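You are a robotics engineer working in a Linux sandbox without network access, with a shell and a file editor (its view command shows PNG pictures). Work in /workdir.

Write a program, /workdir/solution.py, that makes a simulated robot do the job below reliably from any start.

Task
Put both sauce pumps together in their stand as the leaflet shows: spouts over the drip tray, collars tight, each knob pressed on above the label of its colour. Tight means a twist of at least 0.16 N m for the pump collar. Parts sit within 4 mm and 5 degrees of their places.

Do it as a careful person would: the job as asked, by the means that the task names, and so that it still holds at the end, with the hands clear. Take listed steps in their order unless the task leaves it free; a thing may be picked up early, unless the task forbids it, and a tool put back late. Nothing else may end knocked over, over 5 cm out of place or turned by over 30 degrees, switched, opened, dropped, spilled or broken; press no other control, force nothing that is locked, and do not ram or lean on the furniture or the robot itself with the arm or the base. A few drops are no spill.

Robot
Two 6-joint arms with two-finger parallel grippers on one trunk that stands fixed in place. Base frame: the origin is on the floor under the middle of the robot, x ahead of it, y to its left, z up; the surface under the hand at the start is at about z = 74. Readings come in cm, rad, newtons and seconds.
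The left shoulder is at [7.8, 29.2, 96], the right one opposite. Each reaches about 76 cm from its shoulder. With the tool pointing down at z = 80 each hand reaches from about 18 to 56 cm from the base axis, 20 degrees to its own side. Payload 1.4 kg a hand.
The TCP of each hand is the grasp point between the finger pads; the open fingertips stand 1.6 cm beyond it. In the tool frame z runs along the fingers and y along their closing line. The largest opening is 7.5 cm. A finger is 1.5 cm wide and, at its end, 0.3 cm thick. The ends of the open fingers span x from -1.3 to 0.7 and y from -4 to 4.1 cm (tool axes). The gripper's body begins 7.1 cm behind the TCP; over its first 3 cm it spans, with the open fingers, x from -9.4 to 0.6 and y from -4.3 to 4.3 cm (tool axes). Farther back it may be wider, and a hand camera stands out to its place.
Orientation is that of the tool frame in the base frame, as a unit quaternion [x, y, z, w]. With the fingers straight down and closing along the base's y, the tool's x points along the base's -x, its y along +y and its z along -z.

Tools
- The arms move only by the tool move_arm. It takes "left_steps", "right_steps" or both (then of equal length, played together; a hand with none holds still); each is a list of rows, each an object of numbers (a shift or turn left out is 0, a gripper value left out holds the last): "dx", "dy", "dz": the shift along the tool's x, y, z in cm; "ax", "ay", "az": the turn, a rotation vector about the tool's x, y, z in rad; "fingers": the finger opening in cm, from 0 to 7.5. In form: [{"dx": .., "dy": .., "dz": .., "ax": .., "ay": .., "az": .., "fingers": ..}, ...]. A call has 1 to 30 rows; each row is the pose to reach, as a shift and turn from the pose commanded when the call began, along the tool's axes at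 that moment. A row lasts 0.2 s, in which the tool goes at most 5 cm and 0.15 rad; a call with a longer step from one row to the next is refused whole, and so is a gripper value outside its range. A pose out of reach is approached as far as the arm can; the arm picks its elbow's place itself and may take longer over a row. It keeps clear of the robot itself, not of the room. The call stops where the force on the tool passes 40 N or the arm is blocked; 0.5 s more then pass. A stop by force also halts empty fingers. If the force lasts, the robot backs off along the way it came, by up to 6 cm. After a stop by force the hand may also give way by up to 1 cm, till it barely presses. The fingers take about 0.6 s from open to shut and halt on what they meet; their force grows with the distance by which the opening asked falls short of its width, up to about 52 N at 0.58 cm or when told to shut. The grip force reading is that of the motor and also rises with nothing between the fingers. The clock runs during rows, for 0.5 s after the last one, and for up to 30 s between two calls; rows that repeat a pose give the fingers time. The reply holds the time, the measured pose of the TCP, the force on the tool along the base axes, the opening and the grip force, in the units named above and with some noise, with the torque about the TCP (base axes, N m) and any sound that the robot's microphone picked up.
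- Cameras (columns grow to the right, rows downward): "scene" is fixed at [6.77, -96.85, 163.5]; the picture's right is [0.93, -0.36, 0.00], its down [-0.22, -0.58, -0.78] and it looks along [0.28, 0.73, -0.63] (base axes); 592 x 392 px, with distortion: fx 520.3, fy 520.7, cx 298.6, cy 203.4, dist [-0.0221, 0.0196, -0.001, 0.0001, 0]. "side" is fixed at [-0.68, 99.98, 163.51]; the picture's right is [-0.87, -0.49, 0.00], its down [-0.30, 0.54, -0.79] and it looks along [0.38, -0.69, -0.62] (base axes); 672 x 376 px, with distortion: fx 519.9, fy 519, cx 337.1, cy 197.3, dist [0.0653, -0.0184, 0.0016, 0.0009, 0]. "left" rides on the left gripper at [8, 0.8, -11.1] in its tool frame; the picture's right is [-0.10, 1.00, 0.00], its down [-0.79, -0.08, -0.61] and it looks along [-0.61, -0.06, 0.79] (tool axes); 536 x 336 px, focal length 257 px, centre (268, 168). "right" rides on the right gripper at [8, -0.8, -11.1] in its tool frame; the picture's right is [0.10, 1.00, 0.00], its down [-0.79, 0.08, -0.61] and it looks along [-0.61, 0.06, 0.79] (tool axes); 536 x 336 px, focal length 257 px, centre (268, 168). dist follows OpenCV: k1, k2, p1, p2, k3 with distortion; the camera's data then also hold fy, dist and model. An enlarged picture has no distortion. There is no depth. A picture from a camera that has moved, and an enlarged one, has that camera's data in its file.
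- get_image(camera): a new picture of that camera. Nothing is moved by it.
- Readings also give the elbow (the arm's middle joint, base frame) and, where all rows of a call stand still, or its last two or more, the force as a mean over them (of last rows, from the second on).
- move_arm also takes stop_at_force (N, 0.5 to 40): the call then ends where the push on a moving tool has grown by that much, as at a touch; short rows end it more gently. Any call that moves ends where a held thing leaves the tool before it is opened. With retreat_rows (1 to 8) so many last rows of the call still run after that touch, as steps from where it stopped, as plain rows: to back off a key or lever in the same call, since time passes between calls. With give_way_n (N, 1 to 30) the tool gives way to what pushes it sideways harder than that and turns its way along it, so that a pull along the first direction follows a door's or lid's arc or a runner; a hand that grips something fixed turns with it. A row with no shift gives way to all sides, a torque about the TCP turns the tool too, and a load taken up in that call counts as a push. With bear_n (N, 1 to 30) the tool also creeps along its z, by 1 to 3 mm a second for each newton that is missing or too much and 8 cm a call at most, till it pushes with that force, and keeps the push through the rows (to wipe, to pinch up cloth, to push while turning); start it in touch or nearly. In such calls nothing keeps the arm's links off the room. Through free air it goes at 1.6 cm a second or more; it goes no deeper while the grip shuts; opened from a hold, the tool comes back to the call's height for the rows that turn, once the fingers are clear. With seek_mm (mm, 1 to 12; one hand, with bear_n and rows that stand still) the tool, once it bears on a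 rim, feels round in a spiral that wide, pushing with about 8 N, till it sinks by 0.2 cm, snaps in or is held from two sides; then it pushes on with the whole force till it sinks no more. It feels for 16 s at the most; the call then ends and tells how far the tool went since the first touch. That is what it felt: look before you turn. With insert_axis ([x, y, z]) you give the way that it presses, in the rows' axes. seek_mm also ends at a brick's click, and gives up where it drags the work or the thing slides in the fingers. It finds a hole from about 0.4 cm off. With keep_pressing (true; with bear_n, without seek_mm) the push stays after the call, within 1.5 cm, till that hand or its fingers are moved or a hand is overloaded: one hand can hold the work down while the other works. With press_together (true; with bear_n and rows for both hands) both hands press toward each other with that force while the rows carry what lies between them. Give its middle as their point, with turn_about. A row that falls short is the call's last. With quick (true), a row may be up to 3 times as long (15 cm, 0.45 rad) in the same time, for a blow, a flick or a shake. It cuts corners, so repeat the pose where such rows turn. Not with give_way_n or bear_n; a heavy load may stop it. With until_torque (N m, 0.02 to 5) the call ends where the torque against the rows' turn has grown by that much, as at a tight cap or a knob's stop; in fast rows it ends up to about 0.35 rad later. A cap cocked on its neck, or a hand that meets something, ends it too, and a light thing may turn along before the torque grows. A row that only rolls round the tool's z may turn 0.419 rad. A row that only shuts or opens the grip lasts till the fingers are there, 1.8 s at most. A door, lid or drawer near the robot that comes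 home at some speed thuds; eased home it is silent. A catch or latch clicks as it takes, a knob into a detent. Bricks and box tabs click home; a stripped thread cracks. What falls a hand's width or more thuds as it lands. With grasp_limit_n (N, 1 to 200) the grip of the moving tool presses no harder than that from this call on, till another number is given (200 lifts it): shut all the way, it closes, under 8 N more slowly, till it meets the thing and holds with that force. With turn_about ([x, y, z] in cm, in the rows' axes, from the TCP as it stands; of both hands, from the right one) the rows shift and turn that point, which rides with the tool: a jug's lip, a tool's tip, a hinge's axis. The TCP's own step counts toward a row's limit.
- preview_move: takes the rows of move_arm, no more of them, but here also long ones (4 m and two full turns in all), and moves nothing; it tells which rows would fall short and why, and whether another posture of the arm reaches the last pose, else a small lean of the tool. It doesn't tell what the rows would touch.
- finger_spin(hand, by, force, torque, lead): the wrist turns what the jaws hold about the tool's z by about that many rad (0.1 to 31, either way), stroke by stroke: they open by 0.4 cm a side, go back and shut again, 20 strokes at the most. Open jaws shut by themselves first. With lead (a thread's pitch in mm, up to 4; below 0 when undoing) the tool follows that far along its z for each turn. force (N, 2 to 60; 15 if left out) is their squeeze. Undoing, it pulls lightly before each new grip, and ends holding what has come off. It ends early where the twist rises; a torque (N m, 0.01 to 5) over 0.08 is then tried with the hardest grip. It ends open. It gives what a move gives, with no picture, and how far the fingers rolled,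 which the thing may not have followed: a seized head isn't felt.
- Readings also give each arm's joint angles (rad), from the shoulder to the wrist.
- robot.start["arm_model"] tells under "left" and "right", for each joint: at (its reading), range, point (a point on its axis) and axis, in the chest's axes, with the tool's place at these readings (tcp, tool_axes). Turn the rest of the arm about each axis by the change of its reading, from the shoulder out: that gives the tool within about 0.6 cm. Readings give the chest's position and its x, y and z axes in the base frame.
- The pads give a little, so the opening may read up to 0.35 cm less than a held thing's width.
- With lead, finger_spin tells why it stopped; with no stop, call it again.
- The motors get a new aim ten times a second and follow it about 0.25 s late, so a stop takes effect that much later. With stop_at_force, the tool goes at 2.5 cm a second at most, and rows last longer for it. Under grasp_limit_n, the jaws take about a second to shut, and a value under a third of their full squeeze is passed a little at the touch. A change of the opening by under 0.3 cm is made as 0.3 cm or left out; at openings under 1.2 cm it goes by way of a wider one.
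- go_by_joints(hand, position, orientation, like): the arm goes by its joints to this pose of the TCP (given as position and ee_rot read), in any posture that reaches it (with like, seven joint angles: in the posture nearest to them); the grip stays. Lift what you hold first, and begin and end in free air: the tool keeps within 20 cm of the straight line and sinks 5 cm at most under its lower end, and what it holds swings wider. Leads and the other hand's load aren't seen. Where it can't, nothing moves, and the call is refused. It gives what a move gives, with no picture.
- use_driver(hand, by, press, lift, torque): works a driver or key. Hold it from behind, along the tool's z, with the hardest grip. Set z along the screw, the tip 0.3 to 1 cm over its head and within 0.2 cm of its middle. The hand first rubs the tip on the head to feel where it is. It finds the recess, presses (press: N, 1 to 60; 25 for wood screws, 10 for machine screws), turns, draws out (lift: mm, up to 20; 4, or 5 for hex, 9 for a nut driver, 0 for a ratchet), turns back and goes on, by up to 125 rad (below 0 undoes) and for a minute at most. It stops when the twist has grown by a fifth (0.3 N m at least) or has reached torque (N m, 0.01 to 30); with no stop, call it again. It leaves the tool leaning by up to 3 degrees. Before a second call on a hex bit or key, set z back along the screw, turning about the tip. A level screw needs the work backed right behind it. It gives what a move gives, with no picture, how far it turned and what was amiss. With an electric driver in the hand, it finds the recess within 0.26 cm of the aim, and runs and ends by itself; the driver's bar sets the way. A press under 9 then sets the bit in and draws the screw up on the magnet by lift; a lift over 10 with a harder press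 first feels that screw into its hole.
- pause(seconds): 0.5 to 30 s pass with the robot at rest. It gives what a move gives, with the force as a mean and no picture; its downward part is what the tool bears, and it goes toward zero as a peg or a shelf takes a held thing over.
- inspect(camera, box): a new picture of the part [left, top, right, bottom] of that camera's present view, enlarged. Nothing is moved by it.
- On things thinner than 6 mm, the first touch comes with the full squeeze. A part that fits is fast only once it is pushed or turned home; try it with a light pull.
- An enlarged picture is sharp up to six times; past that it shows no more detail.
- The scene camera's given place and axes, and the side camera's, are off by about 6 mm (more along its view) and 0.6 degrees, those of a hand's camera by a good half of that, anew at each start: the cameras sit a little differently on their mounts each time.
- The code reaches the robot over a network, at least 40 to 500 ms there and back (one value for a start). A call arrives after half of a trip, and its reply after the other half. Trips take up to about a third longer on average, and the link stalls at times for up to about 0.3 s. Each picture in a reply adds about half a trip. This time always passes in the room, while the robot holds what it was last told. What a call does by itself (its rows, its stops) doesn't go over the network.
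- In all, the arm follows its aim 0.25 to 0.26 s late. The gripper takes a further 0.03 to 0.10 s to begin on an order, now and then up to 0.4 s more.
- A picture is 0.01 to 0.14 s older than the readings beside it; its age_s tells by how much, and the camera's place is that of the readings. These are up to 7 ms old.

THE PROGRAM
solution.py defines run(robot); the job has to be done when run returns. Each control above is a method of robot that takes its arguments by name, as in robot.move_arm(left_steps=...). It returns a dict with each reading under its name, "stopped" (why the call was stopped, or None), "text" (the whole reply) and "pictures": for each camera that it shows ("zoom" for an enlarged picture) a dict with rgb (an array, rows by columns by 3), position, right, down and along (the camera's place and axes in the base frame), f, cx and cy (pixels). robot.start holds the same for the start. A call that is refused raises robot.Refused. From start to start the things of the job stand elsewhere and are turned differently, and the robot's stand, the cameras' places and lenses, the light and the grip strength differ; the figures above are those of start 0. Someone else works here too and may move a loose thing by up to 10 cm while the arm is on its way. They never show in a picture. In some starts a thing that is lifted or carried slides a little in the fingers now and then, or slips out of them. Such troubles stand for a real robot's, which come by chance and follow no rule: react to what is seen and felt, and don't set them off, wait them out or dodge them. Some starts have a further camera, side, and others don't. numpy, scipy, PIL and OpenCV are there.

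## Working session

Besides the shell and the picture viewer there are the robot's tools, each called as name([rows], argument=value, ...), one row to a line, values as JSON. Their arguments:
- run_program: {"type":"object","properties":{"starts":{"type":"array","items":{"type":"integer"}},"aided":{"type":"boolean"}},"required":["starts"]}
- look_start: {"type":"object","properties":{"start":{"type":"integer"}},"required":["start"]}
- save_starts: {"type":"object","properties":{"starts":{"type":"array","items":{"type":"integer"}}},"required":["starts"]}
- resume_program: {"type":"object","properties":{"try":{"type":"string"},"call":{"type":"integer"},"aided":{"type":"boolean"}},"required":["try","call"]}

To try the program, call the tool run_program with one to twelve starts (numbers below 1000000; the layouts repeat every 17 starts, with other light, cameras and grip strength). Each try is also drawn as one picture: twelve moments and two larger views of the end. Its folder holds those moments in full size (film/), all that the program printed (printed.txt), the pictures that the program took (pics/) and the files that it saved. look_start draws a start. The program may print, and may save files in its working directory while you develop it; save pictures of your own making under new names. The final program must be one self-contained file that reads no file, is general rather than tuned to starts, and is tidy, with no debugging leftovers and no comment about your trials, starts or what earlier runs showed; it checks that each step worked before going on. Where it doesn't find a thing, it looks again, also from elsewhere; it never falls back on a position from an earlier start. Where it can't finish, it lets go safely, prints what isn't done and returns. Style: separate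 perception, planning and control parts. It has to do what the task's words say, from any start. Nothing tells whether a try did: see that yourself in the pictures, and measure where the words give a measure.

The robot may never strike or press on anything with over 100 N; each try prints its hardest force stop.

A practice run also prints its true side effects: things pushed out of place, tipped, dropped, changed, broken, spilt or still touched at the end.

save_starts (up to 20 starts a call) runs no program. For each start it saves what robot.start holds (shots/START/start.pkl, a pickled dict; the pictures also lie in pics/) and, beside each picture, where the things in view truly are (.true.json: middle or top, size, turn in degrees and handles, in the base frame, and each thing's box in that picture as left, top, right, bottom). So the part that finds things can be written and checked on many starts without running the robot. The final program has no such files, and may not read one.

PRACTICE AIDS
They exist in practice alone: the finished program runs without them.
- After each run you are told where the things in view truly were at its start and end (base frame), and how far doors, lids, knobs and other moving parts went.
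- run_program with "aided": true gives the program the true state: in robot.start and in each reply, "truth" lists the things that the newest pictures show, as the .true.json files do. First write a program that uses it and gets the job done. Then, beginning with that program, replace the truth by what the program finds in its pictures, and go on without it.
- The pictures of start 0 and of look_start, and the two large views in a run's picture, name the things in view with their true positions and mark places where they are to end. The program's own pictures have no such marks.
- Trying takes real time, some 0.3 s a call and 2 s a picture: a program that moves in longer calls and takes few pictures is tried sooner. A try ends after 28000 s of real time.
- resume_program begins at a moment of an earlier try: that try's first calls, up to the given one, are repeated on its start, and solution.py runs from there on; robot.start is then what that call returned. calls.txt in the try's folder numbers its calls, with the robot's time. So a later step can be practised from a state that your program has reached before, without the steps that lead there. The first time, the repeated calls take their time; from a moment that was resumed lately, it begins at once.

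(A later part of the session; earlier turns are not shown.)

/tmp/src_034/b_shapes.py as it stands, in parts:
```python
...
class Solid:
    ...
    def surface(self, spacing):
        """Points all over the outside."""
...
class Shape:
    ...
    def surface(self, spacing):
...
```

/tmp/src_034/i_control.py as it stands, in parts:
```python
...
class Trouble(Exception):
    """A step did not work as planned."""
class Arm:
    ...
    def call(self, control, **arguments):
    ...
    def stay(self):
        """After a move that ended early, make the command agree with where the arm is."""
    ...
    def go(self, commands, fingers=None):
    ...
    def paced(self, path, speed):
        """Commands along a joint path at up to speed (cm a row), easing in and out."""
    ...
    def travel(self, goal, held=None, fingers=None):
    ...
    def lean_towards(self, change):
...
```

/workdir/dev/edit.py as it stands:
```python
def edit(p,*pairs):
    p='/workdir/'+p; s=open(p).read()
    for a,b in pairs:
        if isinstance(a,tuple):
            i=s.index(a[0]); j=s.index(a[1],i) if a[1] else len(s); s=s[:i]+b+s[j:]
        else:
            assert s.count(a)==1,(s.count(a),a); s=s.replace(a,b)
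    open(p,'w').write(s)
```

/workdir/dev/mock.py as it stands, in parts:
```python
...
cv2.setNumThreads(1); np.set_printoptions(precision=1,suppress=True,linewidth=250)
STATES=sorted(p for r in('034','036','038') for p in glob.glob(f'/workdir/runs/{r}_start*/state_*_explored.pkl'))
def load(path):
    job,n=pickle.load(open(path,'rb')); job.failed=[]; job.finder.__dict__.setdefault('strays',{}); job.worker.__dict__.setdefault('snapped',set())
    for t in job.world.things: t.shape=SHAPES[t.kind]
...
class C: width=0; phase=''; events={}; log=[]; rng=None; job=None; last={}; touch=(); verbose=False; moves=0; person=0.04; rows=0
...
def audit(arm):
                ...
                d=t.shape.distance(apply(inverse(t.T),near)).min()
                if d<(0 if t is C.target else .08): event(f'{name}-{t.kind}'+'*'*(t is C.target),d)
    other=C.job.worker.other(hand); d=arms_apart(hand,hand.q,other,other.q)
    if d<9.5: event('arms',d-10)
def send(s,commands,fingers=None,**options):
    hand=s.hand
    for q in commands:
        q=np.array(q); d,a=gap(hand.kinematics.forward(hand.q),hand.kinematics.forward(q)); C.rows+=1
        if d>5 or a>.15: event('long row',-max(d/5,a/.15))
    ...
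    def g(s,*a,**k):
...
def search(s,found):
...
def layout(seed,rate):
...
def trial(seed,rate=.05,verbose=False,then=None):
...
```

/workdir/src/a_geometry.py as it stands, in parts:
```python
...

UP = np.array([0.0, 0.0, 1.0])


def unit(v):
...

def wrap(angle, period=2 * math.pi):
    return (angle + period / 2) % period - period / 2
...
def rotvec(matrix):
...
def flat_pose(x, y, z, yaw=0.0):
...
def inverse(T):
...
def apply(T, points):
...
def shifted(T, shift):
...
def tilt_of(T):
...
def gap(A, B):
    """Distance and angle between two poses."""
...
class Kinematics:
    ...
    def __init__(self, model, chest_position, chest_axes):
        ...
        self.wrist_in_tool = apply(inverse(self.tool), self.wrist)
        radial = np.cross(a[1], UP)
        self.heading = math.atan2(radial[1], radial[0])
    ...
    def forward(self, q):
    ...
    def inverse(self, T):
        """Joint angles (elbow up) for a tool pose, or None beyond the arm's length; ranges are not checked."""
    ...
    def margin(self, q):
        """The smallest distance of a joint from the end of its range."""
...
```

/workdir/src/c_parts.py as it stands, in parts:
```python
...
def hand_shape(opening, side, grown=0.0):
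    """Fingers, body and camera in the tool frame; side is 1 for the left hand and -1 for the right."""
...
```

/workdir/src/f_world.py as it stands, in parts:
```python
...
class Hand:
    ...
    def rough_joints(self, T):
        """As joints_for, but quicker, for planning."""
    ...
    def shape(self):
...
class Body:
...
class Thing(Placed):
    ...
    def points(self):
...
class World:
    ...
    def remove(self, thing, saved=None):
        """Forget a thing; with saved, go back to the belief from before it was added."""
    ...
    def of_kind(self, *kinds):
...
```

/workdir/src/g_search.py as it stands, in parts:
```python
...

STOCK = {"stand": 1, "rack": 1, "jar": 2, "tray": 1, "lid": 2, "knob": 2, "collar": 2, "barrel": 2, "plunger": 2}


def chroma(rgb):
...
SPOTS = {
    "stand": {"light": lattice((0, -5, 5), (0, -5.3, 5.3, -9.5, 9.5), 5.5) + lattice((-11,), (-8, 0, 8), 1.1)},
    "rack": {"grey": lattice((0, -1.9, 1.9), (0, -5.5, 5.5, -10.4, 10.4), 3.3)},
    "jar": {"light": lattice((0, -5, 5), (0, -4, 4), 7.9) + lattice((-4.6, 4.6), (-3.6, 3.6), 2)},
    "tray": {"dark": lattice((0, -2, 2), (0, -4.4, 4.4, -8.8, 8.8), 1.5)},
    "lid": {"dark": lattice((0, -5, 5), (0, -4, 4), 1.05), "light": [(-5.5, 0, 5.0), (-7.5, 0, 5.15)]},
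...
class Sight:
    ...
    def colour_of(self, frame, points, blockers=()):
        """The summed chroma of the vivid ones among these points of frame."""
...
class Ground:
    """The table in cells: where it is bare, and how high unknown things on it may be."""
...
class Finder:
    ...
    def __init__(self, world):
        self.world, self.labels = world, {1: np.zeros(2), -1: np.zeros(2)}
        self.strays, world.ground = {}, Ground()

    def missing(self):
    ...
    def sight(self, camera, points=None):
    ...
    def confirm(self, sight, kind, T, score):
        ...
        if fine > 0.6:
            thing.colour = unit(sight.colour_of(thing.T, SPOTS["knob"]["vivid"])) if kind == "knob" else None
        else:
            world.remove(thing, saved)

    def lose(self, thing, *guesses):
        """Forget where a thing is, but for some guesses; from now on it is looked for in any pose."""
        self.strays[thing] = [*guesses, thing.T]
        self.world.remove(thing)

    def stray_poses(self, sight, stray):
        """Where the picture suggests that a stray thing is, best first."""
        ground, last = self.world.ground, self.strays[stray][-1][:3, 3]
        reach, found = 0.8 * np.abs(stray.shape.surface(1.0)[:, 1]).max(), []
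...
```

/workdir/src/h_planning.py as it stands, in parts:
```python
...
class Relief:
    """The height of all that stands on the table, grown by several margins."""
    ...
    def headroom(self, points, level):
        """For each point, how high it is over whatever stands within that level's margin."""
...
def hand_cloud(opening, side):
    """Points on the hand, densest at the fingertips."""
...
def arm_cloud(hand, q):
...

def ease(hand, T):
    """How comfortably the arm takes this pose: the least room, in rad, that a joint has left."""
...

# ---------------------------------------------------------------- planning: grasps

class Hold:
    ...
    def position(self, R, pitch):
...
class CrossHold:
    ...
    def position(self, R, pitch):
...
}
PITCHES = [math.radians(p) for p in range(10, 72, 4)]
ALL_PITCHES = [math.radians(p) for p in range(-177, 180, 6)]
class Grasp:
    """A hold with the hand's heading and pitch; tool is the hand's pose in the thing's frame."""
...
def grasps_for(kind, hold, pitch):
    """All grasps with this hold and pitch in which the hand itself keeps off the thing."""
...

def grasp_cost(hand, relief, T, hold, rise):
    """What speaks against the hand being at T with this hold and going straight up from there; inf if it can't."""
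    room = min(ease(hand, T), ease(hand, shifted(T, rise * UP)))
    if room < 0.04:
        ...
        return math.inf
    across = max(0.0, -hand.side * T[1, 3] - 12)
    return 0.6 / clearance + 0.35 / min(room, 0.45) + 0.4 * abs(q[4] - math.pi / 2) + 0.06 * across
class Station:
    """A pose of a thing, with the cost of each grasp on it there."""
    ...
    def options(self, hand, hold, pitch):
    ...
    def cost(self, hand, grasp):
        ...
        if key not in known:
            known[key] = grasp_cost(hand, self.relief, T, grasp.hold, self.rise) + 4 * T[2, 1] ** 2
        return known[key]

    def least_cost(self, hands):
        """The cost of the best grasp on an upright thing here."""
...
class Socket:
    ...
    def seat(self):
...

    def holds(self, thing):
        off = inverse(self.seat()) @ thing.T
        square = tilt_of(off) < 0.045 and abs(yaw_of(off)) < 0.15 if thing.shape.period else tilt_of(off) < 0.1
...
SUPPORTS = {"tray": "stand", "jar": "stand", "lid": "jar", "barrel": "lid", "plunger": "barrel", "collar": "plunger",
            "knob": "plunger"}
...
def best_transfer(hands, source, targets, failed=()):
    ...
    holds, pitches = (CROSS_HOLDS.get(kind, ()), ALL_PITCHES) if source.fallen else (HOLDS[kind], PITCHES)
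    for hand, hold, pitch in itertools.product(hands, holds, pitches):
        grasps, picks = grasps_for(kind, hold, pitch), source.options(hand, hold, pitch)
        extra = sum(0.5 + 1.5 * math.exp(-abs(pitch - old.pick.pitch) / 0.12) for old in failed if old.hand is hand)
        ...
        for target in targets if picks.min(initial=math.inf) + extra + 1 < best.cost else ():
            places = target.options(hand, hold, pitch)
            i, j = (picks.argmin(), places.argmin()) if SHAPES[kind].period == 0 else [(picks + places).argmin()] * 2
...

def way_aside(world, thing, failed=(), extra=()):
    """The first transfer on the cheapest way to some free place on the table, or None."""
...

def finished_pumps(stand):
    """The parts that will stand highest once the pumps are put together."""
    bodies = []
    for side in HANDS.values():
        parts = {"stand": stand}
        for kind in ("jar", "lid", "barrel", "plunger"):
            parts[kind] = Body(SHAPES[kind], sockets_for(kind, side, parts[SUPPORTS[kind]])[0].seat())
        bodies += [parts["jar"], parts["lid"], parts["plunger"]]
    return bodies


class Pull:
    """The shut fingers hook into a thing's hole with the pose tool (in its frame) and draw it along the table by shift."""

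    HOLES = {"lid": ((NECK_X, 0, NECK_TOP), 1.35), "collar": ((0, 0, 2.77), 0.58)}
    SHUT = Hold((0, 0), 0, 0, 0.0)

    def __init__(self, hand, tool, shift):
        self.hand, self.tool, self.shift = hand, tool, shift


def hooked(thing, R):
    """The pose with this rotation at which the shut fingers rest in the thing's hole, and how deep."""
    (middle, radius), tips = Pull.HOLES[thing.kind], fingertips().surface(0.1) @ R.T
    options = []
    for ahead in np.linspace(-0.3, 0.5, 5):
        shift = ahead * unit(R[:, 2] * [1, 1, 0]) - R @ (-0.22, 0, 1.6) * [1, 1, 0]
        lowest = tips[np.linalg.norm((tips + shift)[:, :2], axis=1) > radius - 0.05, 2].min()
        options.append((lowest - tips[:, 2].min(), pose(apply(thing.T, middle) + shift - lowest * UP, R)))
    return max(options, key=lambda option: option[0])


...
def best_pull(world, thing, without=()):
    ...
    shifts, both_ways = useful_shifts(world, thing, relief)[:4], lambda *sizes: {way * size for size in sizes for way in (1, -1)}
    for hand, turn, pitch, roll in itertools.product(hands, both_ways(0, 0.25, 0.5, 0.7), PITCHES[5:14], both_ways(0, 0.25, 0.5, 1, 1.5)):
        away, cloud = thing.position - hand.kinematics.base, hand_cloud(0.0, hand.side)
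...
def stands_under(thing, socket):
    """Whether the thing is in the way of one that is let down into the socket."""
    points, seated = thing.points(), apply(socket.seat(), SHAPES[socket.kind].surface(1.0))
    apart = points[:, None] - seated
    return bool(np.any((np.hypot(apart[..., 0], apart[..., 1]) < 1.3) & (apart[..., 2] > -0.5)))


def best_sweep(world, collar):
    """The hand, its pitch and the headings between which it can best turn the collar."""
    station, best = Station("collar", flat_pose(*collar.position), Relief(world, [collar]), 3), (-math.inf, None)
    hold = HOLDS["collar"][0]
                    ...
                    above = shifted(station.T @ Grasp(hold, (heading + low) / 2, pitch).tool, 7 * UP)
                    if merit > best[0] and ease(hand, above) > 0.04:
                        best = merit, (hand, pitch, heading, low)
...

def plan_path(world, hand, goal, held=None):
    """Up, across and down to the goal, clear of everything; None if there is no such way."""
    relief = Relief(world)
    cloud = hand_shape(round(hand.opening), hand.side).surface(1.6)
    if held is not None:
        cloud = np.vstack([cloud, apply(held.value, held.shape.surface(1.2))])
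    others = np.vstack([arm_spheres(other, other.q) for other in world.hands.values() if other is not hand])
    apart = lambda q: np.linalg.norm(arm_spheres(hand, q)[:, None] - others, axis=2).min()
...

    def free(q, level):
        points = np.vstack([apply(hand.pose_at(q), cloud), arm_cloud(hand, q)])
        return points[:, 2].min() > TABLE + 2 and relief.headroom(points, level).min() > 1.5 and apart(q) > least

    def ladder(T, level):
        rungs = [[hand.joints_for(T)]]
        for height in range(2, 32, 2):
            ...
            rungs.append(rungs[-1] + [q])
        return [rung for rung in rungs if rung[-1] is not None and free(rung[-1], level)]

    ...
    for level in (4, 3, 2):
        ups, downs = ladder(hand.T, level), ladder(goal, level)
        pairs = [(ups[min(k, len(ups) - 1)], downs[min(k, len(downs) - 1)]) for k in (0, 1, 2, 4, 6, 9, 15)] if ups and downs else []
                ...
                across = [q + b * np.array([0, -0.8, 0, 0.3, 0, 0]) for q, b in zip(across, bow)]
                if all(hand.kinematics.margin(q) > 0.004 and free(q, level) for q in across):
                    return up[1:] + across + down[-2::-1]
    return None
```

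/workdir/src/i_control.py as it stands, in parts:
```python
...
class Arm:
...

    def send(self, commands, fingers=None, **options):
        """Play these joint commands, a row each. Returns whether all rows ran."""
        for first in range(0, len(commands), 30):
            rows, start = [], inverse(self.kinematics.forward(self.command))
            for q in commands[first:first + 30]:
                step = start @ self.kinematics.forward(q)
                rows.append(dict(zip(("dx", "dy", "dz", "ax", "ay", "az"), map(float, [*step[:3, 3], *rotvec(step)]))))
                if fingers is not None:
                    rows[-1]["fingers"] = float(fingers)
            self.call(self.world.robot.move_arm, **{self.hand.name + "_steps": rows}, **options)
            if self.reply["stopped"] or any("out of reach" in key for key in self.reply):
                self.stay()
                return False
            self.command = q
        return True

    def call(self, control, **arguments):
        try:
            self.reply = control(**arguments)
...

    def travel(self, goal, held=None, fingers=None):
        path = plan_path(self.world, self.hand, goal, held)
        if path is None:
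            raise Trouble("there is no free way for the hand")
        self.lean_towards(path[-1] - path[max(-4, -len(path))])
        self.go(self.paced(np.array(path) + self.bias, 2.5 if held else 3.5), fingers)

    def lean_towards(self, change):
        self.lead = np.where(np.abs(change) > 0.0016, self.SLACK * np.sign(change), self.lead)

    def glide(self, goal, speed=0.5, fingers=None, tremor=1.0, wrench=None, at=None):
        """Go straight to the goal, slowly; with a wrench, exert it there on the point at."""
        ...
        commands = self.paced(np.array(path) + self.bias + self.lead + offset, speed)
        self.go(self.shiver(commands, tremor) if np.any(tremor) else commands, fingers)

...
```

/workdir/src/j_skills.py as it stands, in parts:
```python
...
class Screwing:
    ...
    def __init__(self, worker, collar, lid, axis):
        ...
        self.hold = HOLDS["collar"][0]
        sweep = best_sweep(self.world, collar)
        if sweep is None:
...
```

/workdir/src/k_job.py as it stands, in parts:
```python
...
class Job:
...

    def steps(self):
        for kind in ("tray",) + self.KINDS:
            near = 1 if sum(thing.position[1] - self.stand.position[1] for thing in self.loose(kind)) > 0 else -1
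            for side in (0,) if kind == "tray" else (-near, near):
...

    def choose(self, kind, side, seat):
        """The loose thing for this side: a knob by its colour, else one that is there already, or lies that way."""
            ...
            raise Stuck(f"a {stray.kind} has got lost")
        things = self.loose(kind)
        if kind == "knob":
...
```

```bash
cd /workdir && cp -r src /tmp/src_038 && sed -i 's/np\.cross(/cross(/g' src/*.py && python3 - <<'EOF'
import sys; sys.path.insert(0,'dev')
from edit import edit
edit('src/a_geometry.py',("def wrap(angle,",'''def cross(a, b):
    """As numpy's, but quicker on few vectors."""
    a, b = np.asarray(a), np.asarray(b)
    return a.take(NEXT, -1) * b.take(LAST, -1) - a.take(LAST, -1) * b.take(NEXT, -1)


def wrap(angle,'''),("UP = np.array([0.0, 0.0, 1.0])\n","UP = np.array([0.0, 0.0, 1.0])\nNEXT, LAST = np.array([1, 2, 0]), np.array([2, 0, 1])\n"))
edit('src/h_planning.py',
("PITCHES = [math.radians(p) for p in range(10, 72, 4)]","PITCHES = [math.radians(p) for p in range(-10, 72, 4)]"),
("both_ways(0, 0.25, 0.5, 0.7), PITCHES[5:14], both_ways","both_ways(0, 0.25, 0.5, 0.7), PITCHES[10:19], both_ways"),
('''            known[key] = grasp_cost(hand, self.relief, T, grasp.hold, self.rise) + 4 * T[2, 1] ** 2
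''','''            passed = [T] if self.socket is None else [shifted(T, shift) for shift in self.socket.way_in()]
            known[key] = max(grasp_cost(hand, self.relief, at, grasp.hold, self.rise) for at in passed) + 4 * T[2, 1] ** 2
'''),
('''    def holds(self, thing):
        off = inverse(self.seat())''','''    def way_in(self):
        """The shifts from the seat at which the thing goes down."""
        return [np.zeros(3)] + [self.standoff + self.depth * UP] * bool(self.standoff.any())

    def holds(self, thing):
        off = inverse(self.seat())'''),
(("def way_aside(","class Pull:"),'''def finished_pumps(stand):
    """The bodies that will hinder the hands once the pumps are put together, and the tray on its way in."""
    ledge = sockets_for("tray", 0, stand)[0]
    bodies = [Body(SHAPES["tray"], shifted(ledge.seat(), 1.5 * ledge.standoff))]
    for side in HANDS.values():
        parts = {"stand": stand}
        for kind in ("jar", "lid", "barrel", "plunger"):
            parts[kind] = Body(SHAPES[kind], sockets_for(kind, side, parts[SUPPORTS[kind]])[0].seat())
        bodies += [parts["jar"], parts["lid"], parts["plunger"]]
    return bodies


def gets_shut_in(world, thing):
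    """Whether the finished pumps would leave little room to take a thing from where it stands."""
    stand, loose = world.of_kind("stand")[0], world.of_kind(*SUPPORTS)
    now, later = (Station(thing.kind, thing.T, Relief(world, loose, extra)).least_cost(world.hands.values())
                  for extra in ((), finished_pumps(stand)))
    return later > 3 and (later > now + 0.5 or math.isinf(now) and gap(thing.T, stand.T)[0] < 20)


def way_aside(world, thing, failed=()):
    """The first transfer on the cheapest way to some free place on the table, or None."""
    source = Station(thing.kind, thing.T, Relief(world, [thing]))
    if source.fallen:
        return next(iter(best_route(world, thing, [], failed=failed)), None)
    spots = table_spots(thing, Relief(world, extra=finished_pumps(world.of_kind("stand")[0])))
    transfer = best_transfer(world.hands.values(), source, spots, failed)
    return transfer if math.isfinite(transfer.cost) else None


'''),
('''    points, seated = thing.points(), apply(socket.seat(), SHAPES[socket.kind].surface(1.0))
    apart = points[:, None] - seated
''','''    seated = apply(socket.seat(), SHAPES[socket.kind].surface(1.0))
    apart = thing.points()[:, None] - np.vstack([seated + shift for shift in socket.way_in()])
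'''),
('''def plan_path(world, hand, goal, held=None):
    """Up, across and down to the goal, clear of everything; None if there is no such way."""
    relief = Relief(world)
    cloud = hand_shape(round(hand.opening), hand.side).surface(1.6)
    if held is not None:
        cloud = np.vstack([cloud, apply(held.value, held.shape.surface(1.2))])
''','''def plan_path(world, hand, goal, held=None, fingers=None):
    """Up, across and down to the goal, clear of everything: the three legs, or None if there is no such way.

    The fingers take their new opening at the top of the first leg.
    """
    relief = Relief(world)
    load = [] if held is None else [apply(held.value, held.shape.surface(1.2))]
    before, after = (np.vstack([hand_shape(round(opening), hand.side).surface(1.6), *load])
                     for opening in (hand.opening, hand.opening if fingers is None else fingers))
'''),
("    def free(q, level):\n","    def free(q, level, cloud):\n"),
("    def ladder(T, level):\n","    def ladder(T, level, cloud):\n"),
("free(rung[-1], level)]","free(rung[-1], level, cloud)]"),
("ups, downs = ladder(hand.T, level), ladder(goal, level)","ups, downs = ladder(hand.T, level, np.vstack([before, after])), ladder(goal, level, after)"),
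('''free(q, level) for q in across):
                    return up[1:] + across + down[-2::-1]''','''free(q, level, after) for q in across):
                    return up[1:], across, down[-2::-1]'''),
)
edit('src/i_control.py',
(("    def send(","    def call("),'''    def send(self, commands, fingers=None, **options):
        """Play these joint commands, a row each, with one opening or one for each. Returns whether all rows ran."""
        openings = np.broadcast_to(fingers, len(commands))
        for first in range(0, len(commands), 30):
            rows, start = [], inverse(self.kinematics.forward(self.command))
            for q, opening in zip(commands[first:first + 30], openings[first:]):
                step = start @ self.kinematics.forward(q)
                rows.append(dict(zip(("dx", "dy", "dz", "ax", "ay", "az"), map(float, [*step[:3, 3], *rotvec(step)]))))
                if opening is not None:
                    rows[-1]["fingers"] = float(opening)
            self.call(self.world.robot.move_arm, **{self.hand.name + "_steps": rows}, **options)
            if self.reply["stopped"] or any("out of reach" in key for key in self.reply):
                self.stay()
                return False
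            self.command = q
        return True

'''),
(("    def travel(","    def lean_towards("),'''    def travel(self, goal, held=None, fingers=None):
        legs = plan_path(self.world, self.hand, goal, held, fingers)
        if legs is None:
            raise Trouble("there is no free way for the hand")
        path = np.array([self.hand.q, *itertools.chain(*legs)]) + self.bias
        self.lean_towards(path[-1] - path[max(-4, -len(path))])
        commands = self.paced(path[1:], 2.5 if held else 3.5)
        top = np.linalg.norm(commands - path[len(legs[0])], axis=1).argmin()
        self.go(commands, [None] * top + [fingers] * (len(commands) - top))

'''),
("speed=0.5, fingers=None, tremor=1.0","speed=0.5, tremor=1.0"),
("if np.any(tremor) else commands, fingers)","if np.any(tremor) else commands)"),
)
edit('src/k_job.py',
('''    def steps(self):
''','''    def steps(self):
        self.persist(self.clear_out)
'''),
(("    def choose(","        things = self.loose(kind)"),'''    def find_all(self, *kinds):
        """Search for whatever has strayed, and for missing things of these kinds."""
        for _ in range(2):
            self.worker.search(lambda: not self.finder.strays and not set(kinds) & set(self.finder.missing()))
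        for stray in self.finder.strays:
            raise Stuck(f"a {stray.kind} has got lost")

    def clear_out(self):
        """Bring out a thing that the pumps would shut in; returns whether there is none left."""
        self.find_all()
        for thing in self.loose("lid", "barrel", "collar", "knob"):
            if not self.failed[3:] and gets_shut_in(self.world, thing):
                transfer = way_aside(self.world, thing, self.failed)
                if transfer is not None:
                    return self.move(thing, transfer)
                pull = best_pull(self.world, thing)
                if pull is not None:
                    return self.worker.draw_nearer(thing, pull)
        return True

    def choose(self, kind, side, seat):
        """The loose thing for this side: a knob by its colour, else one that is there already, or lies that way."""
        self.find_all(kind)
'''),
)
edit('dev/mock.py',
("    for q in commands:\n        q=np.array(q);","    aim=None\n    for q,f in zip(commands,np.broadcast_to(fingers,len(commands))):\n        fingers=aim=aim if f is None else f\n        q=np.array(q);"))
EOF
grep -n "glide(.*fingers\|plan_path" src/*.py | cut -c1-160; time timeout 550 python3 dev/mock.py 0 25 -1
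```

```text
src/h_planning.py:452:def plan_path(world, hand, goal, held=None, fingers=None):
src/i_control.py:96:        legs = plan_path(self.world, self.hand, goal, held, fingers)
src/j_skills.py:347:            if math.isfinite(cost) and plan_path(self.world, self.hand, self.tool(3), thing):
1 ok stand [56.  2.] moves 14 t24  | barrel.insert:hand-lid(0.05) .stroke:hand-lid(-0.14) .grip:hand-lid(-0.10)
0 ok stand [56.  2.] moves 15 t26  | barrel.insert:hand-lid(0.06)
2 ok stand [61. -3.] moves 13 t18  | barrel.insert:hand-lid(0.05) .stroke:hand-lid(-0.17) .grip:hand-lid(0.01)
3 ok stand [61. -9.] moves 16 t28  | barrel.insert:hand-lid(0.06)
4 ok stand [51.  7.] moves 15 t21  | barrel.insert:hand-lid(0.05)
5 ok stand [62.  1.] moves 16 t33  | barrel.insert:hand-lid(0.06)
6 ok stand [62.  6.] moves 17 t35  | barrel.insert:hand-lid(0.08)
7 ok stand [57.  6.] moves 16 t31  | .stroke:hand-lid(0.06)
8 ok stand [61.  7.] moves 15 t30  | barrel.insert:hand-lid(0.07) .grip:hand-lid(-0.02)
9 ok stand [56.  1.] moves 14 t21  | jar.take:held jar-lid(-0.46) jar.bring:held jar-lid(-0.38) barrel.insert:hand-lid(0.06) .stroke:hand-lid(0.08)
10 ok stand [ 61. -14.] moves 18 t38  | barrel.insert:hand-lid(0.07)
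11 ok stand [56.  7.] moves 16 t27  | barrel.insert:hand-lid(0.07)
12 ok stand [51.  1.] moves 15 t23  | barrel.insert:hand-lid(0.06)
13 ok stand [56.  2.] moves 14 t22  | barrel.insert:hand-lid(0.05)
15 ok stand [57.  6.] moves 15 t29  | .stroke:hand-lid(0.08)
14 ok stand [62.  7.] moves 16 t34  | barrel.insert:hand-lid(0.07) .grip:hand-lid(-0.05)
16 ok stand [61. -4.] moves 15 t26  | barrel.insert:hand-lid(0.05) .stroke:hand-lid(-0.15) .grip:hand-lid(0.02)
17 ok stand [57.  6.] moves 16 t31  | barrel.insert:hand-lid(0.08)
18 ok stand [62. -9.] moves 15 t30  | barrel.insert:hand-lid(0.06)
19 ok stand [61.  7.] moves 15 t29  | barrel.insert:hand-lid(0.08) .grip:hand-lid(-0.03)
20 ok stand [56.  1.] moves 14 t25  | barrel.insert:hand-lid(0.06) .stroke:hand-lid(0.06)
21 ok stand [56.  1.] moves 14 t26  | barrel.insert:hand-lid(0.05)
22 ok stand [57.  7.] moves 15 t28  | barrel.insert:hand-lid(0.07)
23 ok stand [51.  7.] moves 15 t25  | barrel.insert:hand-lid(0.05)
24 ok stand [51.  2.] moves 14 t24  | barrel.insert:hand-lid(0.06)
real	5m55.718s
user	11m27.303s
sys	0m0.259s
```

```bash
cd /workdir && timeout 100 python3 dev/mock.py 9 10 -1 | head -12 | cut -c1-150; timeout 300 python3 -m cProfile -s tottime dev/mock.py 1 2 -1 | grep -vE "^(MOVE|PERSON|TROUBLE)" | head -24 | cut -c1-140
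```

```text
MOVE tray [36.  6. 74.] 21 cost 2.7 right p 34 h 21 0 to [47.  1. 74.]
MOVE jar [ 62. -14.  74.] 5 cost 2.4 right p 42 h 5 0 to [56. -4. 74.]
MOVE jar [52. 19. 74.] 151 cost 4.3 left p 22 h -29 0 to [56.  7. 74.]
MOVE lid [ 64. -16.  74.] 0 cost 2.4 right p 46 h 10 10 to [56. -4. 82.]
MOVE lid [62. 33. 74.] -20 cost 2.5 left p 42 h -30 -10 to [56.  7. 82.]
MOVE barrel [30. 19. 74.] 0 cost 3.2 right p 50 h 60 20 to [57. -4. 76.]
MOVE barrel [31. 34. 74.] 0 cost 3.0 left p 46 h 70 -20 to [57.  7. 76.]
MOVE plunger [40. 20. 74.] 0 cost 3.1 right p 54 h 50 20 to [57. -4. 76.]
MOVE plunger [40. 31. 74.] 0 cost 2.6 left p 46 h 0 -20 to [57.  7. 76.]
MOVE collar [ 33. -18.  74.] 0 cost 3.0 left p 46 h -60 -20 to [57.  7. 84.]
MOVE collar [ 42. -33.  74.] 0 cost 2.7 right p 46 h -10 20 to [57. -4. 84.]
PERSON collar [ 41.8 -32.5  74. ] [ 45.7 -31.2  74. ]
1 ok stand [56.  2.] moves 14 t35  | barrel.insert:hand-lid(0.05) .stroke:hand-lid(-0.14) .grip:hand-lid(-0.10)
         19596521 function calls (19467294 primitive calls) in 36.548 seconds

   Ordered by: internal time

   ncalls  tottime  percall  cumtime  percall filename:lineno(function)
   438894    4.010    0.000    4.010    0.000 {method 'reduce' of 'numpy.ufunc' objects}
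   523694    3.049    0.000    3.049    0.000 {Rodrigues}
    64108    2.578    0.000    5.350    0.000 b_shapes.py:21(section_distance)
    90833    2.225    0.000    7.484    0.000 a_geometry.py:146(inverse)
    43665    2.147    0.000    8.176    0.000 b_shapes.py:134(distance)
   448696    2.091    0.000    2.224    0.000 a_geometry.py:57(apply)
    42507    1.278    0.000    3.922    0.000 a_geometry.py:116(frames)
   751969    1.079    0.000    1.490    0.000 _twodim_base_impl.py:176(eye)
   351101    1.018    0.000    1.775    0.000 a_geometry.py:23(cross)
     9094    0.935    0.000    1.703    0.000 h_planning.py:39(clearance)
   700897    0.788    0.000    2.160    0.000 a_geometry.py:41(pose)
     2649    0.776    0.000    8.769    0.003 mock.py:27(audit)
  1404404    0.690    0.000    0.690    0.000 {method 'take' of 'numpy.ndarray' objects}
   193239    0.680    0.000    1.259    0.000 a_geometry.py:53(inverse)
   184645    0.663    0.000    1.787    0.000 _linalg.py:2623(norm)
    25492    0.635    0.000    1.261    0.000 h_planning.py:25(cells)
      940    0.570    0.001    0.570    0.001 {method 'at' of 'numpy.ufunc' objects}
    69875    0.522    0.000    0.583    0.000 _methods.py:98(_clip)
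```

```bash
cd /workdir && grep -E "FOUND|  no  |TROUBLE|MOVE (lid|jar)" runs/036_start33/log.txt | cut -c1-130 | head -40; echo; grep -hE "FOUND" runs/03[468]_start*/log.txt | awk '{k=$3; s=$NF; if(s<0.7) print}' | cut -c1-100 | head -40
```

```text
[6]    FOUND jar [ 62.5 -13.6  74. ] tilt 0 0.67 0.64 0.71
[7]    FOUND knob [ 52.2 -23.7  74. ] tilt 0 0.87 0.91 0.91
[8]    FOUND knob [ 33.1 -31.4  74. ] tilt 0 0.85 0.88 0.91
[9]    FOUND collar [ 41.9 -32.2  74. ] tilt 0 0.96 0.89 0.93
[11]    FOUND rack [40.3 28.8 74. ] tilt 0 0.87 0.87 0.87
[12]    FOUND lid [62.3 33.9 74. ] tilt 0 0.96 0.77 0.86
[13]    FOUND barrel [31.3 34.4 74. ] tilt 0 0.94 0.74 0.78
[14]    FOUND plunger [40.3 20.6 74.4] tilt 0 0.70 0.89 0.87
[15]    FOUND plunger [40.4 31.6 74.4] tilt 0 0.67 0.97 0.97
[18]    FOUND tray [35.5  5.8 74. ] tilt 0 0.78 0.67 0.69
[19]    FOUND barrel [30.3 19.5 74. ] tilt 0 0.75 0.61 0.86
[26]    FOUND lid [ 63.6 -15.2  74. ] tilt 0 0.66 0.71 0.65
[27]    FOUND collar [ 33.3 -17.9  74. ] tilt 0 0.78 0.72 0.95
[32]    FOUND stand [56.2  1.4 74. ] tilt 0 0.64 0.83 0.88
[33]    FOUND jar [51.9 19.  74. ] tilt 0 0.72 0.82 0.79
[45] TROUBLE the lid is not where it was
[53]    no    lid [ 61.8 -17.   82. ] tilt 0 0.62 0.00 0.00
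[56]    FOUND lid [ 66.1 -28.3  74. ] tilt 0 0.62 0.75 0.75
[59]    no    lid [55.2 -3.  79.6] tilt 0 0.59 0.30 0.30
[62]    no    lid [57.5 -4.6 74.5] tilt 24 0.51 0.32 0.00
[93] MOVE jar [ 62. -14.  74.] 5 tilt 0 cost 2.4 right p 42 h 5 0 to [56. -4. 74.] 0 t104
[131] MOVE jar [52. 19. 74.] 151 tilt 0 cost 4.4 left p 22 h -29 0 to [56.  7. 74.] 180 t144
[164] MOVE lid [ 66. -28.  74.] 120 tilt 0 cost 2.7 right p 42 h 10 -30 to [34.  2. 74.] 80 t198
[194] MOVE lid [34.  2. 74.] 80 tilt 0 cost 2.6 right p 42 h 100 19 to [56. -4. 82.] -1 t232
[229] MOVE lid [62. 33. 74.] -20 tilt 0 cost 2.5 left p 42 h -30 -10 to [56.  7. 82.] 0 t270

[11]    FOUND lid [56.9 34.2 74. ] tilt 0 0.71 0.60 0.65
[9]    FOUND tray [ 41.3 -10.3  74. ] tilt 0 0.94 0.78 0.63
[10]    FOUND tray [36.9 -6.1 74. ] tilt 0 0.91 0.74 0.64
[11]    FOUND lid [66.3 21.9 74. ] tilt 0 0.93 0.79 0.65
[6]    FOUND jar [ 65.4 -11.5  74. ] tilt 0 0.75 0.71 0.66
[10]    FOUND lid [ 59.4 -27.9  74. ] tilt 0 0.86 0.74 0.68
[18]    FOUND tray [35.5  5.8 74. ] tilt 0 0.78 0.67 0.69
[26]    FOUND lid [ 63.6 -15.2  74. ] tilt 0 0.66 0.71 0.65
[8]    FOUND jar [56.3 25.2 74. ] tilt 0 0.79 0.70 0.68
[479]    FOUND collar [ 65.1 -10.9  76.4] tilt 180 0.96 0.69 0.69
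[9]    FOUND lid [ 63.5 -36.4  74. ] tilt 0 0.80 0.64 0.67
[9]    FOUND tray [43.   0.9 74. ] tilt 0 0.95 0.76 0.62
```

```bash
cd /workdir && python3 - <<'EOF'
import sys; sys.path.insert(0,'dev')
from edit import edit
edit('src/h_planning.py',
(("def ease(hand, T):","# ---------------------------------------------------------------- planning: grasps"),'''def ease(hand, q):
    """How comfortably the arm takes this posture: the least room, in rad, that a joint has left."""
    return -1.0 if q is None else min(hand.kinematics.margin(q), 0.5 * (q[2] - hand.kinematics.stretched) - 0.1)


'''),
(("    room = min(ease(hand, T), ease(hand, shifted(T, rise * UP)))","    across = max("),'''    q, cloud = hand.rough_joints(T), hand_cloud(hold.opening, hand.side)
    clearance = relief.clearance(apply(T, cloud), cloud[:, 2] > -0.5) if ease(hand, q) >= 0.04 else 0
    room = min(ease(hand, q), ease(hand, hand.rough_joints(shifted(T, rise * UP)))) if clearance else 0
    if room < 0.04 or relief.headroom(arm_cloud(hand, q), -1).min() < 0:
        return math.inf
'''),
("def grasp_cost(","LEAST_COST = 1.1\n\n\ndef grasp_cost("),
(("    for hand, hold, pitch in itertools.product(hands, holds, pitches):\n        grasps, picks","            places = target"),'''    for pitch, hand, hold in itertools.product(sorted(pitches, key=lambda pitch: abs(pitch - 0.65)), hands, holds):
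        extra = sum(0.5 + 1.5 * math.exp(-abs(pitch - old.pick.pitch) / 0.12) for old in failed if old.hand is hand)
        extra += 0 if source.fallen else 4 * (pitch - 0.65) ** 2
        if extra + 2 * LEAST_COST > best.cost:
            continue
        grasps, picks = grasps_for(kind, hold, pitch), source.options(hand, hold, pitch)
        for target in targets if picks.min(initial=math.inf) + extra + LEAST_COST < best.cost else ():
'''),
('''def best_sweep(world, collar):
    """The hand, its pitch and the headings between which it can best turn the collar."""
    station, best = Station("collar", flat_pose(*collar.position), Relief(world, [collar]), 3), (-math.inf, None)''',
'''def best_sweep(world, collar, home):
    """The hand, its pitch and the headings between which it can best turn the collar, down to the position home."""
    station, best = Station("collar", flat_pose(*home), Relief(world, [collar]), 3), (-math.inf, None)'''),
("ease(hand, above) > 0.04","ease(hand, hand.rough_joints(above)) > 0.04"),
)
edit('src/j_skills.py',("best_sweep(self.world, collar)","best_sweep(self.world, collar, apply(lid.T, (NECK_X, 0, self.HOME)))"))
edit('src/g_search.py',
('''            thing.colour = unit(sight.colour_of(thing.T, SPOTS["knob"]["vivid"])) if kind == "knob" else None
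        else:
            world.remove(thing, saved)
''','''            thing.colour = unit(sight.colour_of(thing.T, SPOTS["knob"]["vivid"])) if kind == "knob" else None
            self.keep_better(thing, fine)
        else:
            world.remove(thing, saved)

    def keep_better(self, thing, merit):
        """Of two wide things that were found at one place, only one can be true."""
        self.merits[thing] = merit
        for other in self.world.of_kind(*WIDE) if thing.kind in WIDE else ():
            if other is not thing and gap(other.T, thing.T)[0] < 4.5:
                return self.world.remove(min(thing, other, key=lambda found: self.merits.get(found, 1)))
'''),
("        self.strays, world.ground = {}, Ground()","        self.strays, self.merits, world.ground = {}, {}, Ground()"),
('"barrel": 2, "plunger": 2}\n','"barrel": 2, "plunger": 2}\nWIDE = ("jar", "lid", "tray", "rack")\n'))
edit('dev/dbg.py',("job.finder.__dict__.setdefault('strays',{});","job.finder.__dict__.setdefault('strays',{}); job.finder.__dict__.setdefault('merits',{});"))
edit('dev/mock.py',("if d<(0 if t is C.target else .08)","if d<(0 if t is C.target or t in C.touch else .08)"),
("for p in glob.glob(f'/workdir/runs/{r}_start*/state_*_explored.pkl'))","for p in glob.glob(f'/workdir/runs/{r}_start*/state_*_explored.pkl') if '036_start33' not in p)"))
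EOF
grep -n "ease(" src/*.py | cut -c1-120; time timeout 570 python3 dev/mock.py 100 150 0.1 | cut -c1-260
```

```text
src/h_planning.py:81:def ease(hand, q):
src/h_planning.py:164:    clearance = relief.clearance(apply(T, cloud), cloud[:, 2] > -0.5) if ease(hand, q) >= 0.04 els
src/h_planning.py:165:    room = min(ease(hand, q), ease(hand, hand.rough_joints(shifted(T, rise * UP)))) if clearance e
src/h_planning.py:429:                    if merit > best[0] and ease(hand, hand.rough_joints(above)) > 0.04:
src/j_skills.py:413:    def release(self):
src/j_skills.py:422:        self.release()
src/j_skills.py:437:        self.release()
101 ok stand [56.  1.] moves 13 t20 barrel[ 51. -19.] barrel[50. 31.] | 
100 ok stand [56.  1.] moves 14 t25 barrel[39. 48.] knob[ 42. -12.] knob[29. 42.] | 
103 FAIL the collar is in the way and can't be moved stand [51.  7.] moves 2 t7 lid[ 65. -28.] collar[53.  2.] | TROUBLE:the collar is in the way and can't be moved(0.00)
102 ok stand [57.  7.] moves 13 t16 barrel[35. 21.] barrel[ 31. -20.] knob[30. 42.] | 
104 ok stand [51.  2.] moves 14 t17 barrel[ 25. -17.] | 
105 ok stand [61.  2.] moves 15 t19 collar[ 37. -15.] | 
106 ok stand [56.  1.] moves 14 t21 lid[ 74. -30.] collar[42. 43.] | 
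108 ok stand [56.  2.] moves 14 t18 barrel[ 51. -18.] knob[38.  9.] | 
107 FAIL the collar can't be reached stand [ 62. -13.] moves 12 t41  | TROUBLE:the collar can't be reached(0.00)
109 ok stand [56.  2.] moves 15 t21 barrel[ 52. -33.] knob[64. 30.] | 
110 ok stand [61. -3.] moves 14 t20 barrel[ 37. -33.] | 
111 ok stand [61. -9.] moves 17 t26  | 
112 ok stand [51.  7.] moves 16 t21  | 
114 ok stand [62.  6.] moves 14 t21 jar[ 44. -10.] lid[ 48. -23.] barrel[ 78. -28.] collar[45. 55.] | 
113 ok stand [62.  1.] moves 15 t27  | 
115 ok stand [57.  6.] moves 15 t23 lid[69. 44.] lid[ 45. -22.] | 
116 ok stand [61.  7.] moves 15 t24  | 
118 ok stand [56.  7.] moves 14 t20 barrel[70. 17.] barrel[ 43. -22.] knob[56.  9.] | 
117 ok stand [ 61. -14.] moves 18 t35 barrel[37. 20.] | 
119 ok stand [51.  1.] moves 15 t24 lid[ 54. -38.] | 
120 ok stand [56.  2.] moves 15 t22 lid[34. 45.] barrel[ 40. -23.] collar[70. 23.] | 
122 ok stand [57.  6.] moves 14 t19 barrel[ 67. -10.] | 
121 ok stand [62.  7.] moves 18 t32 barrel[ 38. -19.] | .draw_nearer:held collar-stand(-0.12)
124 ok stand [57.  6.] moves 15 t20 barrel[29. 33.] | 
123 ok stand [61. -4.] moves 18 t30 barrel[74. 22.] collar[57. 25.] | 
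126 FAIL the tray can't be reached stand [61.  7.] moves 1 t7 tray[ 77. -29.] knob[ 33. -29.] | TROUBLE:the tray can't be reached(0.00)
125 ok stand [62. -9.] moves 17 t27 lid[76. 23.] | TROUBLE:there is no free way for the hand(0.00)
127 ok stand [56.  1.] moves 13 t15 knob[ 42. -34.] | 
128 ok stand [56.  1.] moves 14 t16 lid[ 42. -35.] knob[50. 43.] | 
129 ok stand [57.  7.] moves 14 t19 barrel[51. 45.] | 
130 FAIL there is no free way for the hand stand [51.  7.] moves 1 t3 jar[46. 32.] lid[ 39. -22.] barrel[60. -6.] barrel[52. 38.] collar[61. 10.] | TROUBLE:there is no free way for the hand(0.00)
131 ok stand [51.  2.] moves 14 t18 lid[ 33. -27.] lid[68. 35.] | 
132 ok stand [61.  2.] moves 14 t20 barrel[ 58. -25.] | 
133 ok stand [56.  1.] moves 16 t20 barrel[59. -6.] | 
134 ok stand [ 62. -13.] moves 15 t19 barrel[35. 10.] barrel[ 77. -33.] | 
136 ok stand [56.  2.] moves 14 t17  | 
135 ok stand [56.  2.] moves 15 t21  | 
137 ok stand [61. -3.] moves 14 t19  | 
138 ok stand [61. -9.] moves 16 t20 barrel[37. 18.] knob[59. 41.] | 
139 ok stand [51.  7.] moves 13 t15 barrel[63. 41.] | 
140 FAIL the knob can't be reached stand [62.  1.] moves 14 t21 knob[ 78. -20.] | TROUBLE:the knob can't be reached(0.00)
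141 ok stand [62.  6.] moves 16 t24 barrel[43. -4.] collar[60. 42.] | 
142 ok stand [57.  6.] moves 15 t18 tray[34. 25.] lid[ 48. -26.] lid[35. 52.] | 
143 ok stand [61.  7.] moves 16 t21  | 
144 ok stand [ 61. -14.] moves 17 t23 lid[67. 16.] collar[55. 22.] | 
146 ok stand [51.  1.] moves 15 t21 lid[30.  3.] collar[ 35. -30.] | 
145 FAIL the collar can't be reached stand [56.  7.] moves 11 t34 barrel[33.  6.] collar[41. -8.] knob[73. 30.] | TROUBLE:the collar can't be reached(0.00)
148 ok stand [62.  7.] moves 16 t22  | 
149 ok stand [57.  6.] moves 14 t18 collar[51. 47.] | 
147 FAIL the collar can't be reached stand [56.  2.] moves 10 t53 knob[37. 13.] | TROUBLE:the collar can't be reached(0.00)
real	9m8.615s
user	18m2.499s
sys	0m0.285s
```

```bash
cd /workdir && (timeout 200 python3 dev/mock.py 107 108 .1 | uniq | tail -8 | cut -c1-170; timeout 200 python3 dev/mock.py 145 146 .1 | uniq | tail -7 | cut -c1-170) > /tmp/o1 & cd /workdir; (timeout 200 python3 dev/mock.py 147 148 .1 | uniq | tail -6 | cut -c1-170;  timeout 200 python3 dev/mock.py 130 131 .1 | uniq | tail -6 | cut -c1-170; timeout 200 python3 dev/mock.py 125 126 .1 | uniq | grep -B2 -A2 "no free" | cut -c1-170; timeout 200 python3 dev/mock.py 103 104 .1 | uniq | tail -6 | cut -c1-170) > /tmp/o2; wait; cat /tmp/o1 /tmp/o2
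```

```text
MOVE lid [ 73. -47.  74.] 138 cost 3.7 right p 50 h -12 -50 to [ 39. -15.  74.]
MOVE lid [ 39. -15.  74.] 100 cost 2.7 right p 42 h 100 0 to [ 62. -19.  82.]
MOVE barrel [ 51. -36.  74.] 170 cost 2.7 right p 50 h -10 10 to [ 63. -19.  76.]
MOVE barrel [38. 15. 74.] 155 cost 3.2 right p 50 h 55 20 to [63. -8. 76.]
MOVE plunger [46.  5. 74.] 0 cost 2.6 right p 50 h 40 10 to [ 63. -19.  76.]
MOVE plunger [46. 16. 74.] 0 cost 3.1 right p 54 h 50 20 to [63. -8. 76.]
TROUBLE the collar can't be reached ['advance', 'make_way']
107 FAIL the collar can't be reached stand [ 62. -13.] moves 12 t43  | TROUBLE:the collar can't be reached(0.00)
MOVE lid [52. 27. 74.] -60 cost 2.5 left p 38 h -80 -20 to [56. 12. 82.]
MOVE barrel [33.  6. 74.] -140 cost 2.9 left p 50 h -40 -20 to [58.  1. 76.]
MOVE barrel [31. 38. 74.] 168 cost 2.9 left p 46 h 68 -20 to [58. 12. 76.]
MOVE plunger [41. 25. 74.] 0 cost 2.8 left p 50 h -10 -30 to [58.  1. 76.]
MOVE plunger [41. 36. 74.] 0 cost 2.4 left p 50 h 10 -20 to [58. 12. 76.]
TROUBLE the collar can't be reached ['advance', 'make_way']
145 FAIL the collar can't be reached stand [56.  7.] moves 11 t40 barrel[33.  6.] collar[41. -8.] knob[73. 30.] | TROUBLE:the collar can't be reached(0.00)
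MOVE barrel [33. 16. 74.] -96 cost 3.1 right p 46 h 64 20 to [57. -4. 76.]
MOVE barrel [42. 47. 74.] -109 cost 2.7 left p 46 h 21 -20 to [57.  7. 76.]
MOVE plunger [40. 21. 74.] 0 cost 3.1 right p 54 h 60 30 to [57. -4. 76.]
MOVE plunger [40. 32. 74.] 0 cost 2.6 left p 46 h 0 -30 to [57.  7. 76.]
TROUBLE the collar can't be reached ['advance', 'make_way']
147 FAIL the collar can't be reached stand [56.  2.] moves 10 t59 knob[37. 13.] | TROUBLE:the collar can't be reached(0.00)
PULL collar [60.8  9.7 74. ] left [ 1.2 -6.9  0. ]
TROUBLE there is no free way for the hand ['find_all', 'search', 'park_all', 'g', 'park', 'travel']
130 FAIL there is no free way for the hand stand [51.  7.] moves 1 t6 jar[46. 32.] lid[ 39. -22.] barrel[60. -6.] barrel[52. 38.] collar[61. 10.] | TROUBLE:there is no fr
MOVE lid [61. 26. 74.] -174 cost 2.3 left p 34 h -4 10 to [42. 38. 74.]
MOVE lid [76. 23. 74.] 73 cost 10.1 left p 54 h -7 -20 to [38. -9. 74.]
TROUBLE there is no free way for the hand ['advance', 'move', 'run', 'g', 'bring', 'travel']
MOVE lid [62. 20. 74.] 40 cost 3.2 left p 34 h -10 10 to [38. -9. 74.]
MOVE lid [38. -9. 74.] 60 cost 2.6 right p 46 h 70 10 to [ 62. -14.  82.]
--
MOVE knob [ 54. -32.  74.] -133 cost 3.1 right p 50 h -3 30 to [63. -4. 88.]
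MOVE knob [ 41. -40.  74.] -36 cost 2.6 right p 46 h -16 20 to [ 63. -14.  88.]
125 ok stand [62. -9.] moves 17 t35 lid[76. 23.] | TROUBLE:there is no free way for the hand(0.00)
MOVE tray [31. -2. 74.] -27 cost 3.2 left p 22 h -27 1 to [42.  7. 74.]
MOVE jar [51. 26. 74.] -110 cost 3.1 left p 14 h -20 -89 to [51. 12. 74.]
TROUBLE the collar is in the way and can't be moved ['advance', 'set_aside']
103 FAIL the collar is in the way and can't be moved stand [51.  7.] moves 2 t11 lid[ 65. -28.] collar[53.  2.] | TROUBLE:the collar is in the way and can't be moved(0.00
```

```bash
cd /workdir && cat > /tmp/b.py <<'EOF'
import sys; sys.path.insert(0,'/workdir/dev')
from mock import *
for seed in map(int,sys.argv[1:]):
    job=trial(seed,.1); w=job.world
    side=next(s for s in(1,-1) if ('collar',s) not in job.fitted)
    for side in (1,-1):
      s=sockets_for('collar',side,job.fitted['plunger',side])[0]
      for c in job.loose('collar')[:1]:
        R=Relief(w,[c]); print(side,c.position,'pick',Station('collar',c.T,R).least_cost(w.hands.values()),'place',s.station(R).least_cost(w.hands.values()),s.seat()[:3,3])
    hand=w.hands['left']; g=Grasp(HOLDS['collar'][0],0,.7); T=s.seat()@g.tool; cloud=hand_cloud(6.2,1); P_=apply(T,cloud); h=R.headroom(P_,0); k=h.argmin(); print(h[k],cloud[k],P_[k]-s.seat()[:3,3], np.degrees(tilt_of(job.fitted['lid',side].T)),np.degrees(tilt_of(job.fitted['plunger',side].T)),[job.fitted[k,side].position[2].round(2) for k in('jar','lid','barrel','plunger')])
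EOF
timeout 300 python3 /tmp/b.py 147 & timeout 300 python3 /tmp/b.py 107; wait
```

```text
107 FAIL the collar can't be reached stand [ 62. -13.] moves 12 t42  | TROUBLE:the collar can't be reached(0.00)
1 [ 39.7 -33.1  74. ] pick 1.111210631864418 place 1.4455748997531745 [63.1 -8.1 84. ]
-1 [ 39.7 -33.1  74. ] pick 1.111210631864418 place 1.3824709315424302 [ 63.  -18.7  84. ]
1.7525867192940723 [ 0.4 -3.2  1.6] [-1.5 -2.8  0.6] 0.03255875380023581 0.02278206785842625 [np.float64(74.4), np.float64(81.67), np.float64(75.6), np.float64(76.19)]
147 FAIL the collar can't be reached stand [56.  2.] moves 10 t59 knob[37. 13.] | TROUBLE:the collar can't be reached(0.00)
1 [ 44.2 -29.8  74. ] pick 1.1162342436296198 place 1.4114574997597817 [57.4  7.1 83.9]
-1 [ 44.2 -29.8  74. ] pick 1.1162342436296198 place 1.4454975768793623 [57.4 -3.6 83.9]
1.7365077558815472 [ 0.4 -3.1  1.6] [-1.5 -2.7  0.6] 0.07203358984445903 0.042126274427953116 [np.float64(74.4), np.float64(81.67), np.float64(75.59), np.float64(76.18)]
```

```bash
cd /workdir && cat > /tmp/b.py <<'EOF'
import sys; sys.path.insert(0,'/workdir/dev')
from mock import *
for seed in map(int,sys.argv[1:]):
    job,odd=layout(seed,.1); w=job.world
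    for t in w.things: print(t.kind,t.position.round(1),end='; ')
    print()
    for c in job.loose('collar','knob'):
        R=Relief(w,[t for t in job.loose() if t.kind not in('collar','knob') or t is c],finished_pumps(job.stand)); print(c.kind,c.position,'pick',Station(c.kind,c.T,R).least_cost(w.hands.values()),gets_shut_in(w,c))
EOF
timeout 300 python3 /tmp/b.py 147 107 145
```

```text
stand [56.3  1.7 74. ]; jar [ 59.6 -16.3  74. ]; tray [ 40.5 -11.9  74. ]; lid [ 73.3 -29.9  74. ]; knob [36.6 13.1 74. ]; knob [ 46.3 -24.1  74. ]; collar [ 44.2 -29.8  74. ]; collar [68.8 -5.  74. ]; barrel [33.  15.8 74. ]; barrel [42.2 46.6 74. ]; plunger [40.3 20.5 74.4]; plunger [40.3 31.5 74.4]; rack [40.3 28.8 74. ]; jar [60.5 18.6 74. ]; lid [64.5 31.5 74. ]; 
knob [36.6 13.1 74. ] pick 1.1240094560946774 False
knob [ 46.3 -24.1  74. ] pick 1.114860866710278 False
collar [ 44.2 -29.8  74. ] pick 1.1162342436296198 False
collar [68.8 -5.  74. ] pick inf True
stand [ 61.9 -13.4  74. ]; rack [45.9 13.7 74. ]; jar [ 61.8 -34.8  74. ]; jar [58.4  6.1 74. ]; tray [ 43.4 -12.3  74. ]; lid [ 72.8 -46.7  74. ]; knob [ 37.4 -40.5  74. ]; collar [ 39.7 -33.1  74. ]; collar [ 70.9 -22.3  74. ]; barrel [ 63.7 -17.6  74.4]; plunger [45.9  5.4 74.4]; plunger [45.9 16.4 74.4]; lid [65.9 19.  74. ]; barrel [38.3 15.5 74. ]; knob [ 46.8 -30.6  74. ]; 
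knob [ 37.4 -40.5  74. ] pick 1.1113656354260515 False
collar [ 39.7 -33.1  74. ] pick 1.111210631864418 False
collar [ 70.9 -22.3  74. ] pick inf True
knob [ 46.8 -30.6  74. ] pick 1.1115353992007169 False
stand [56.5  6.5 74. ]; jar [ 58.5 -12.2  74. ]; jar [60.  25.5 74. ]; tray [31.8 -8.4 74. ]; lid [ 64.3 -25.6  74. ]; lid [57.7 39.7 74. ]; collar [41.3 -8.2 74. ]; collar [68.1  1.  74. ]; barrel [32.6  5.5 74. ]; rack [40.5 33.6 74. ]; knob [ 30.4 -34.4  74. ]; knob [72.6 29.9 74. ]; barrel [31.2 37.5 74. ]; plunger [40.5 25.3 74.4]; plunger [40.5 36.3 74.4]; 
collar [41.3 -8.2 74. ] pick 1.1135525354583964 False
collar [68.1  1.  74. ] pick inf True
knob [ 30.4 -34.4  74. ] pick 1.1115400076441666 False
knob [72.6 29.9 74. ] pick 2.1072710402693327 False
```

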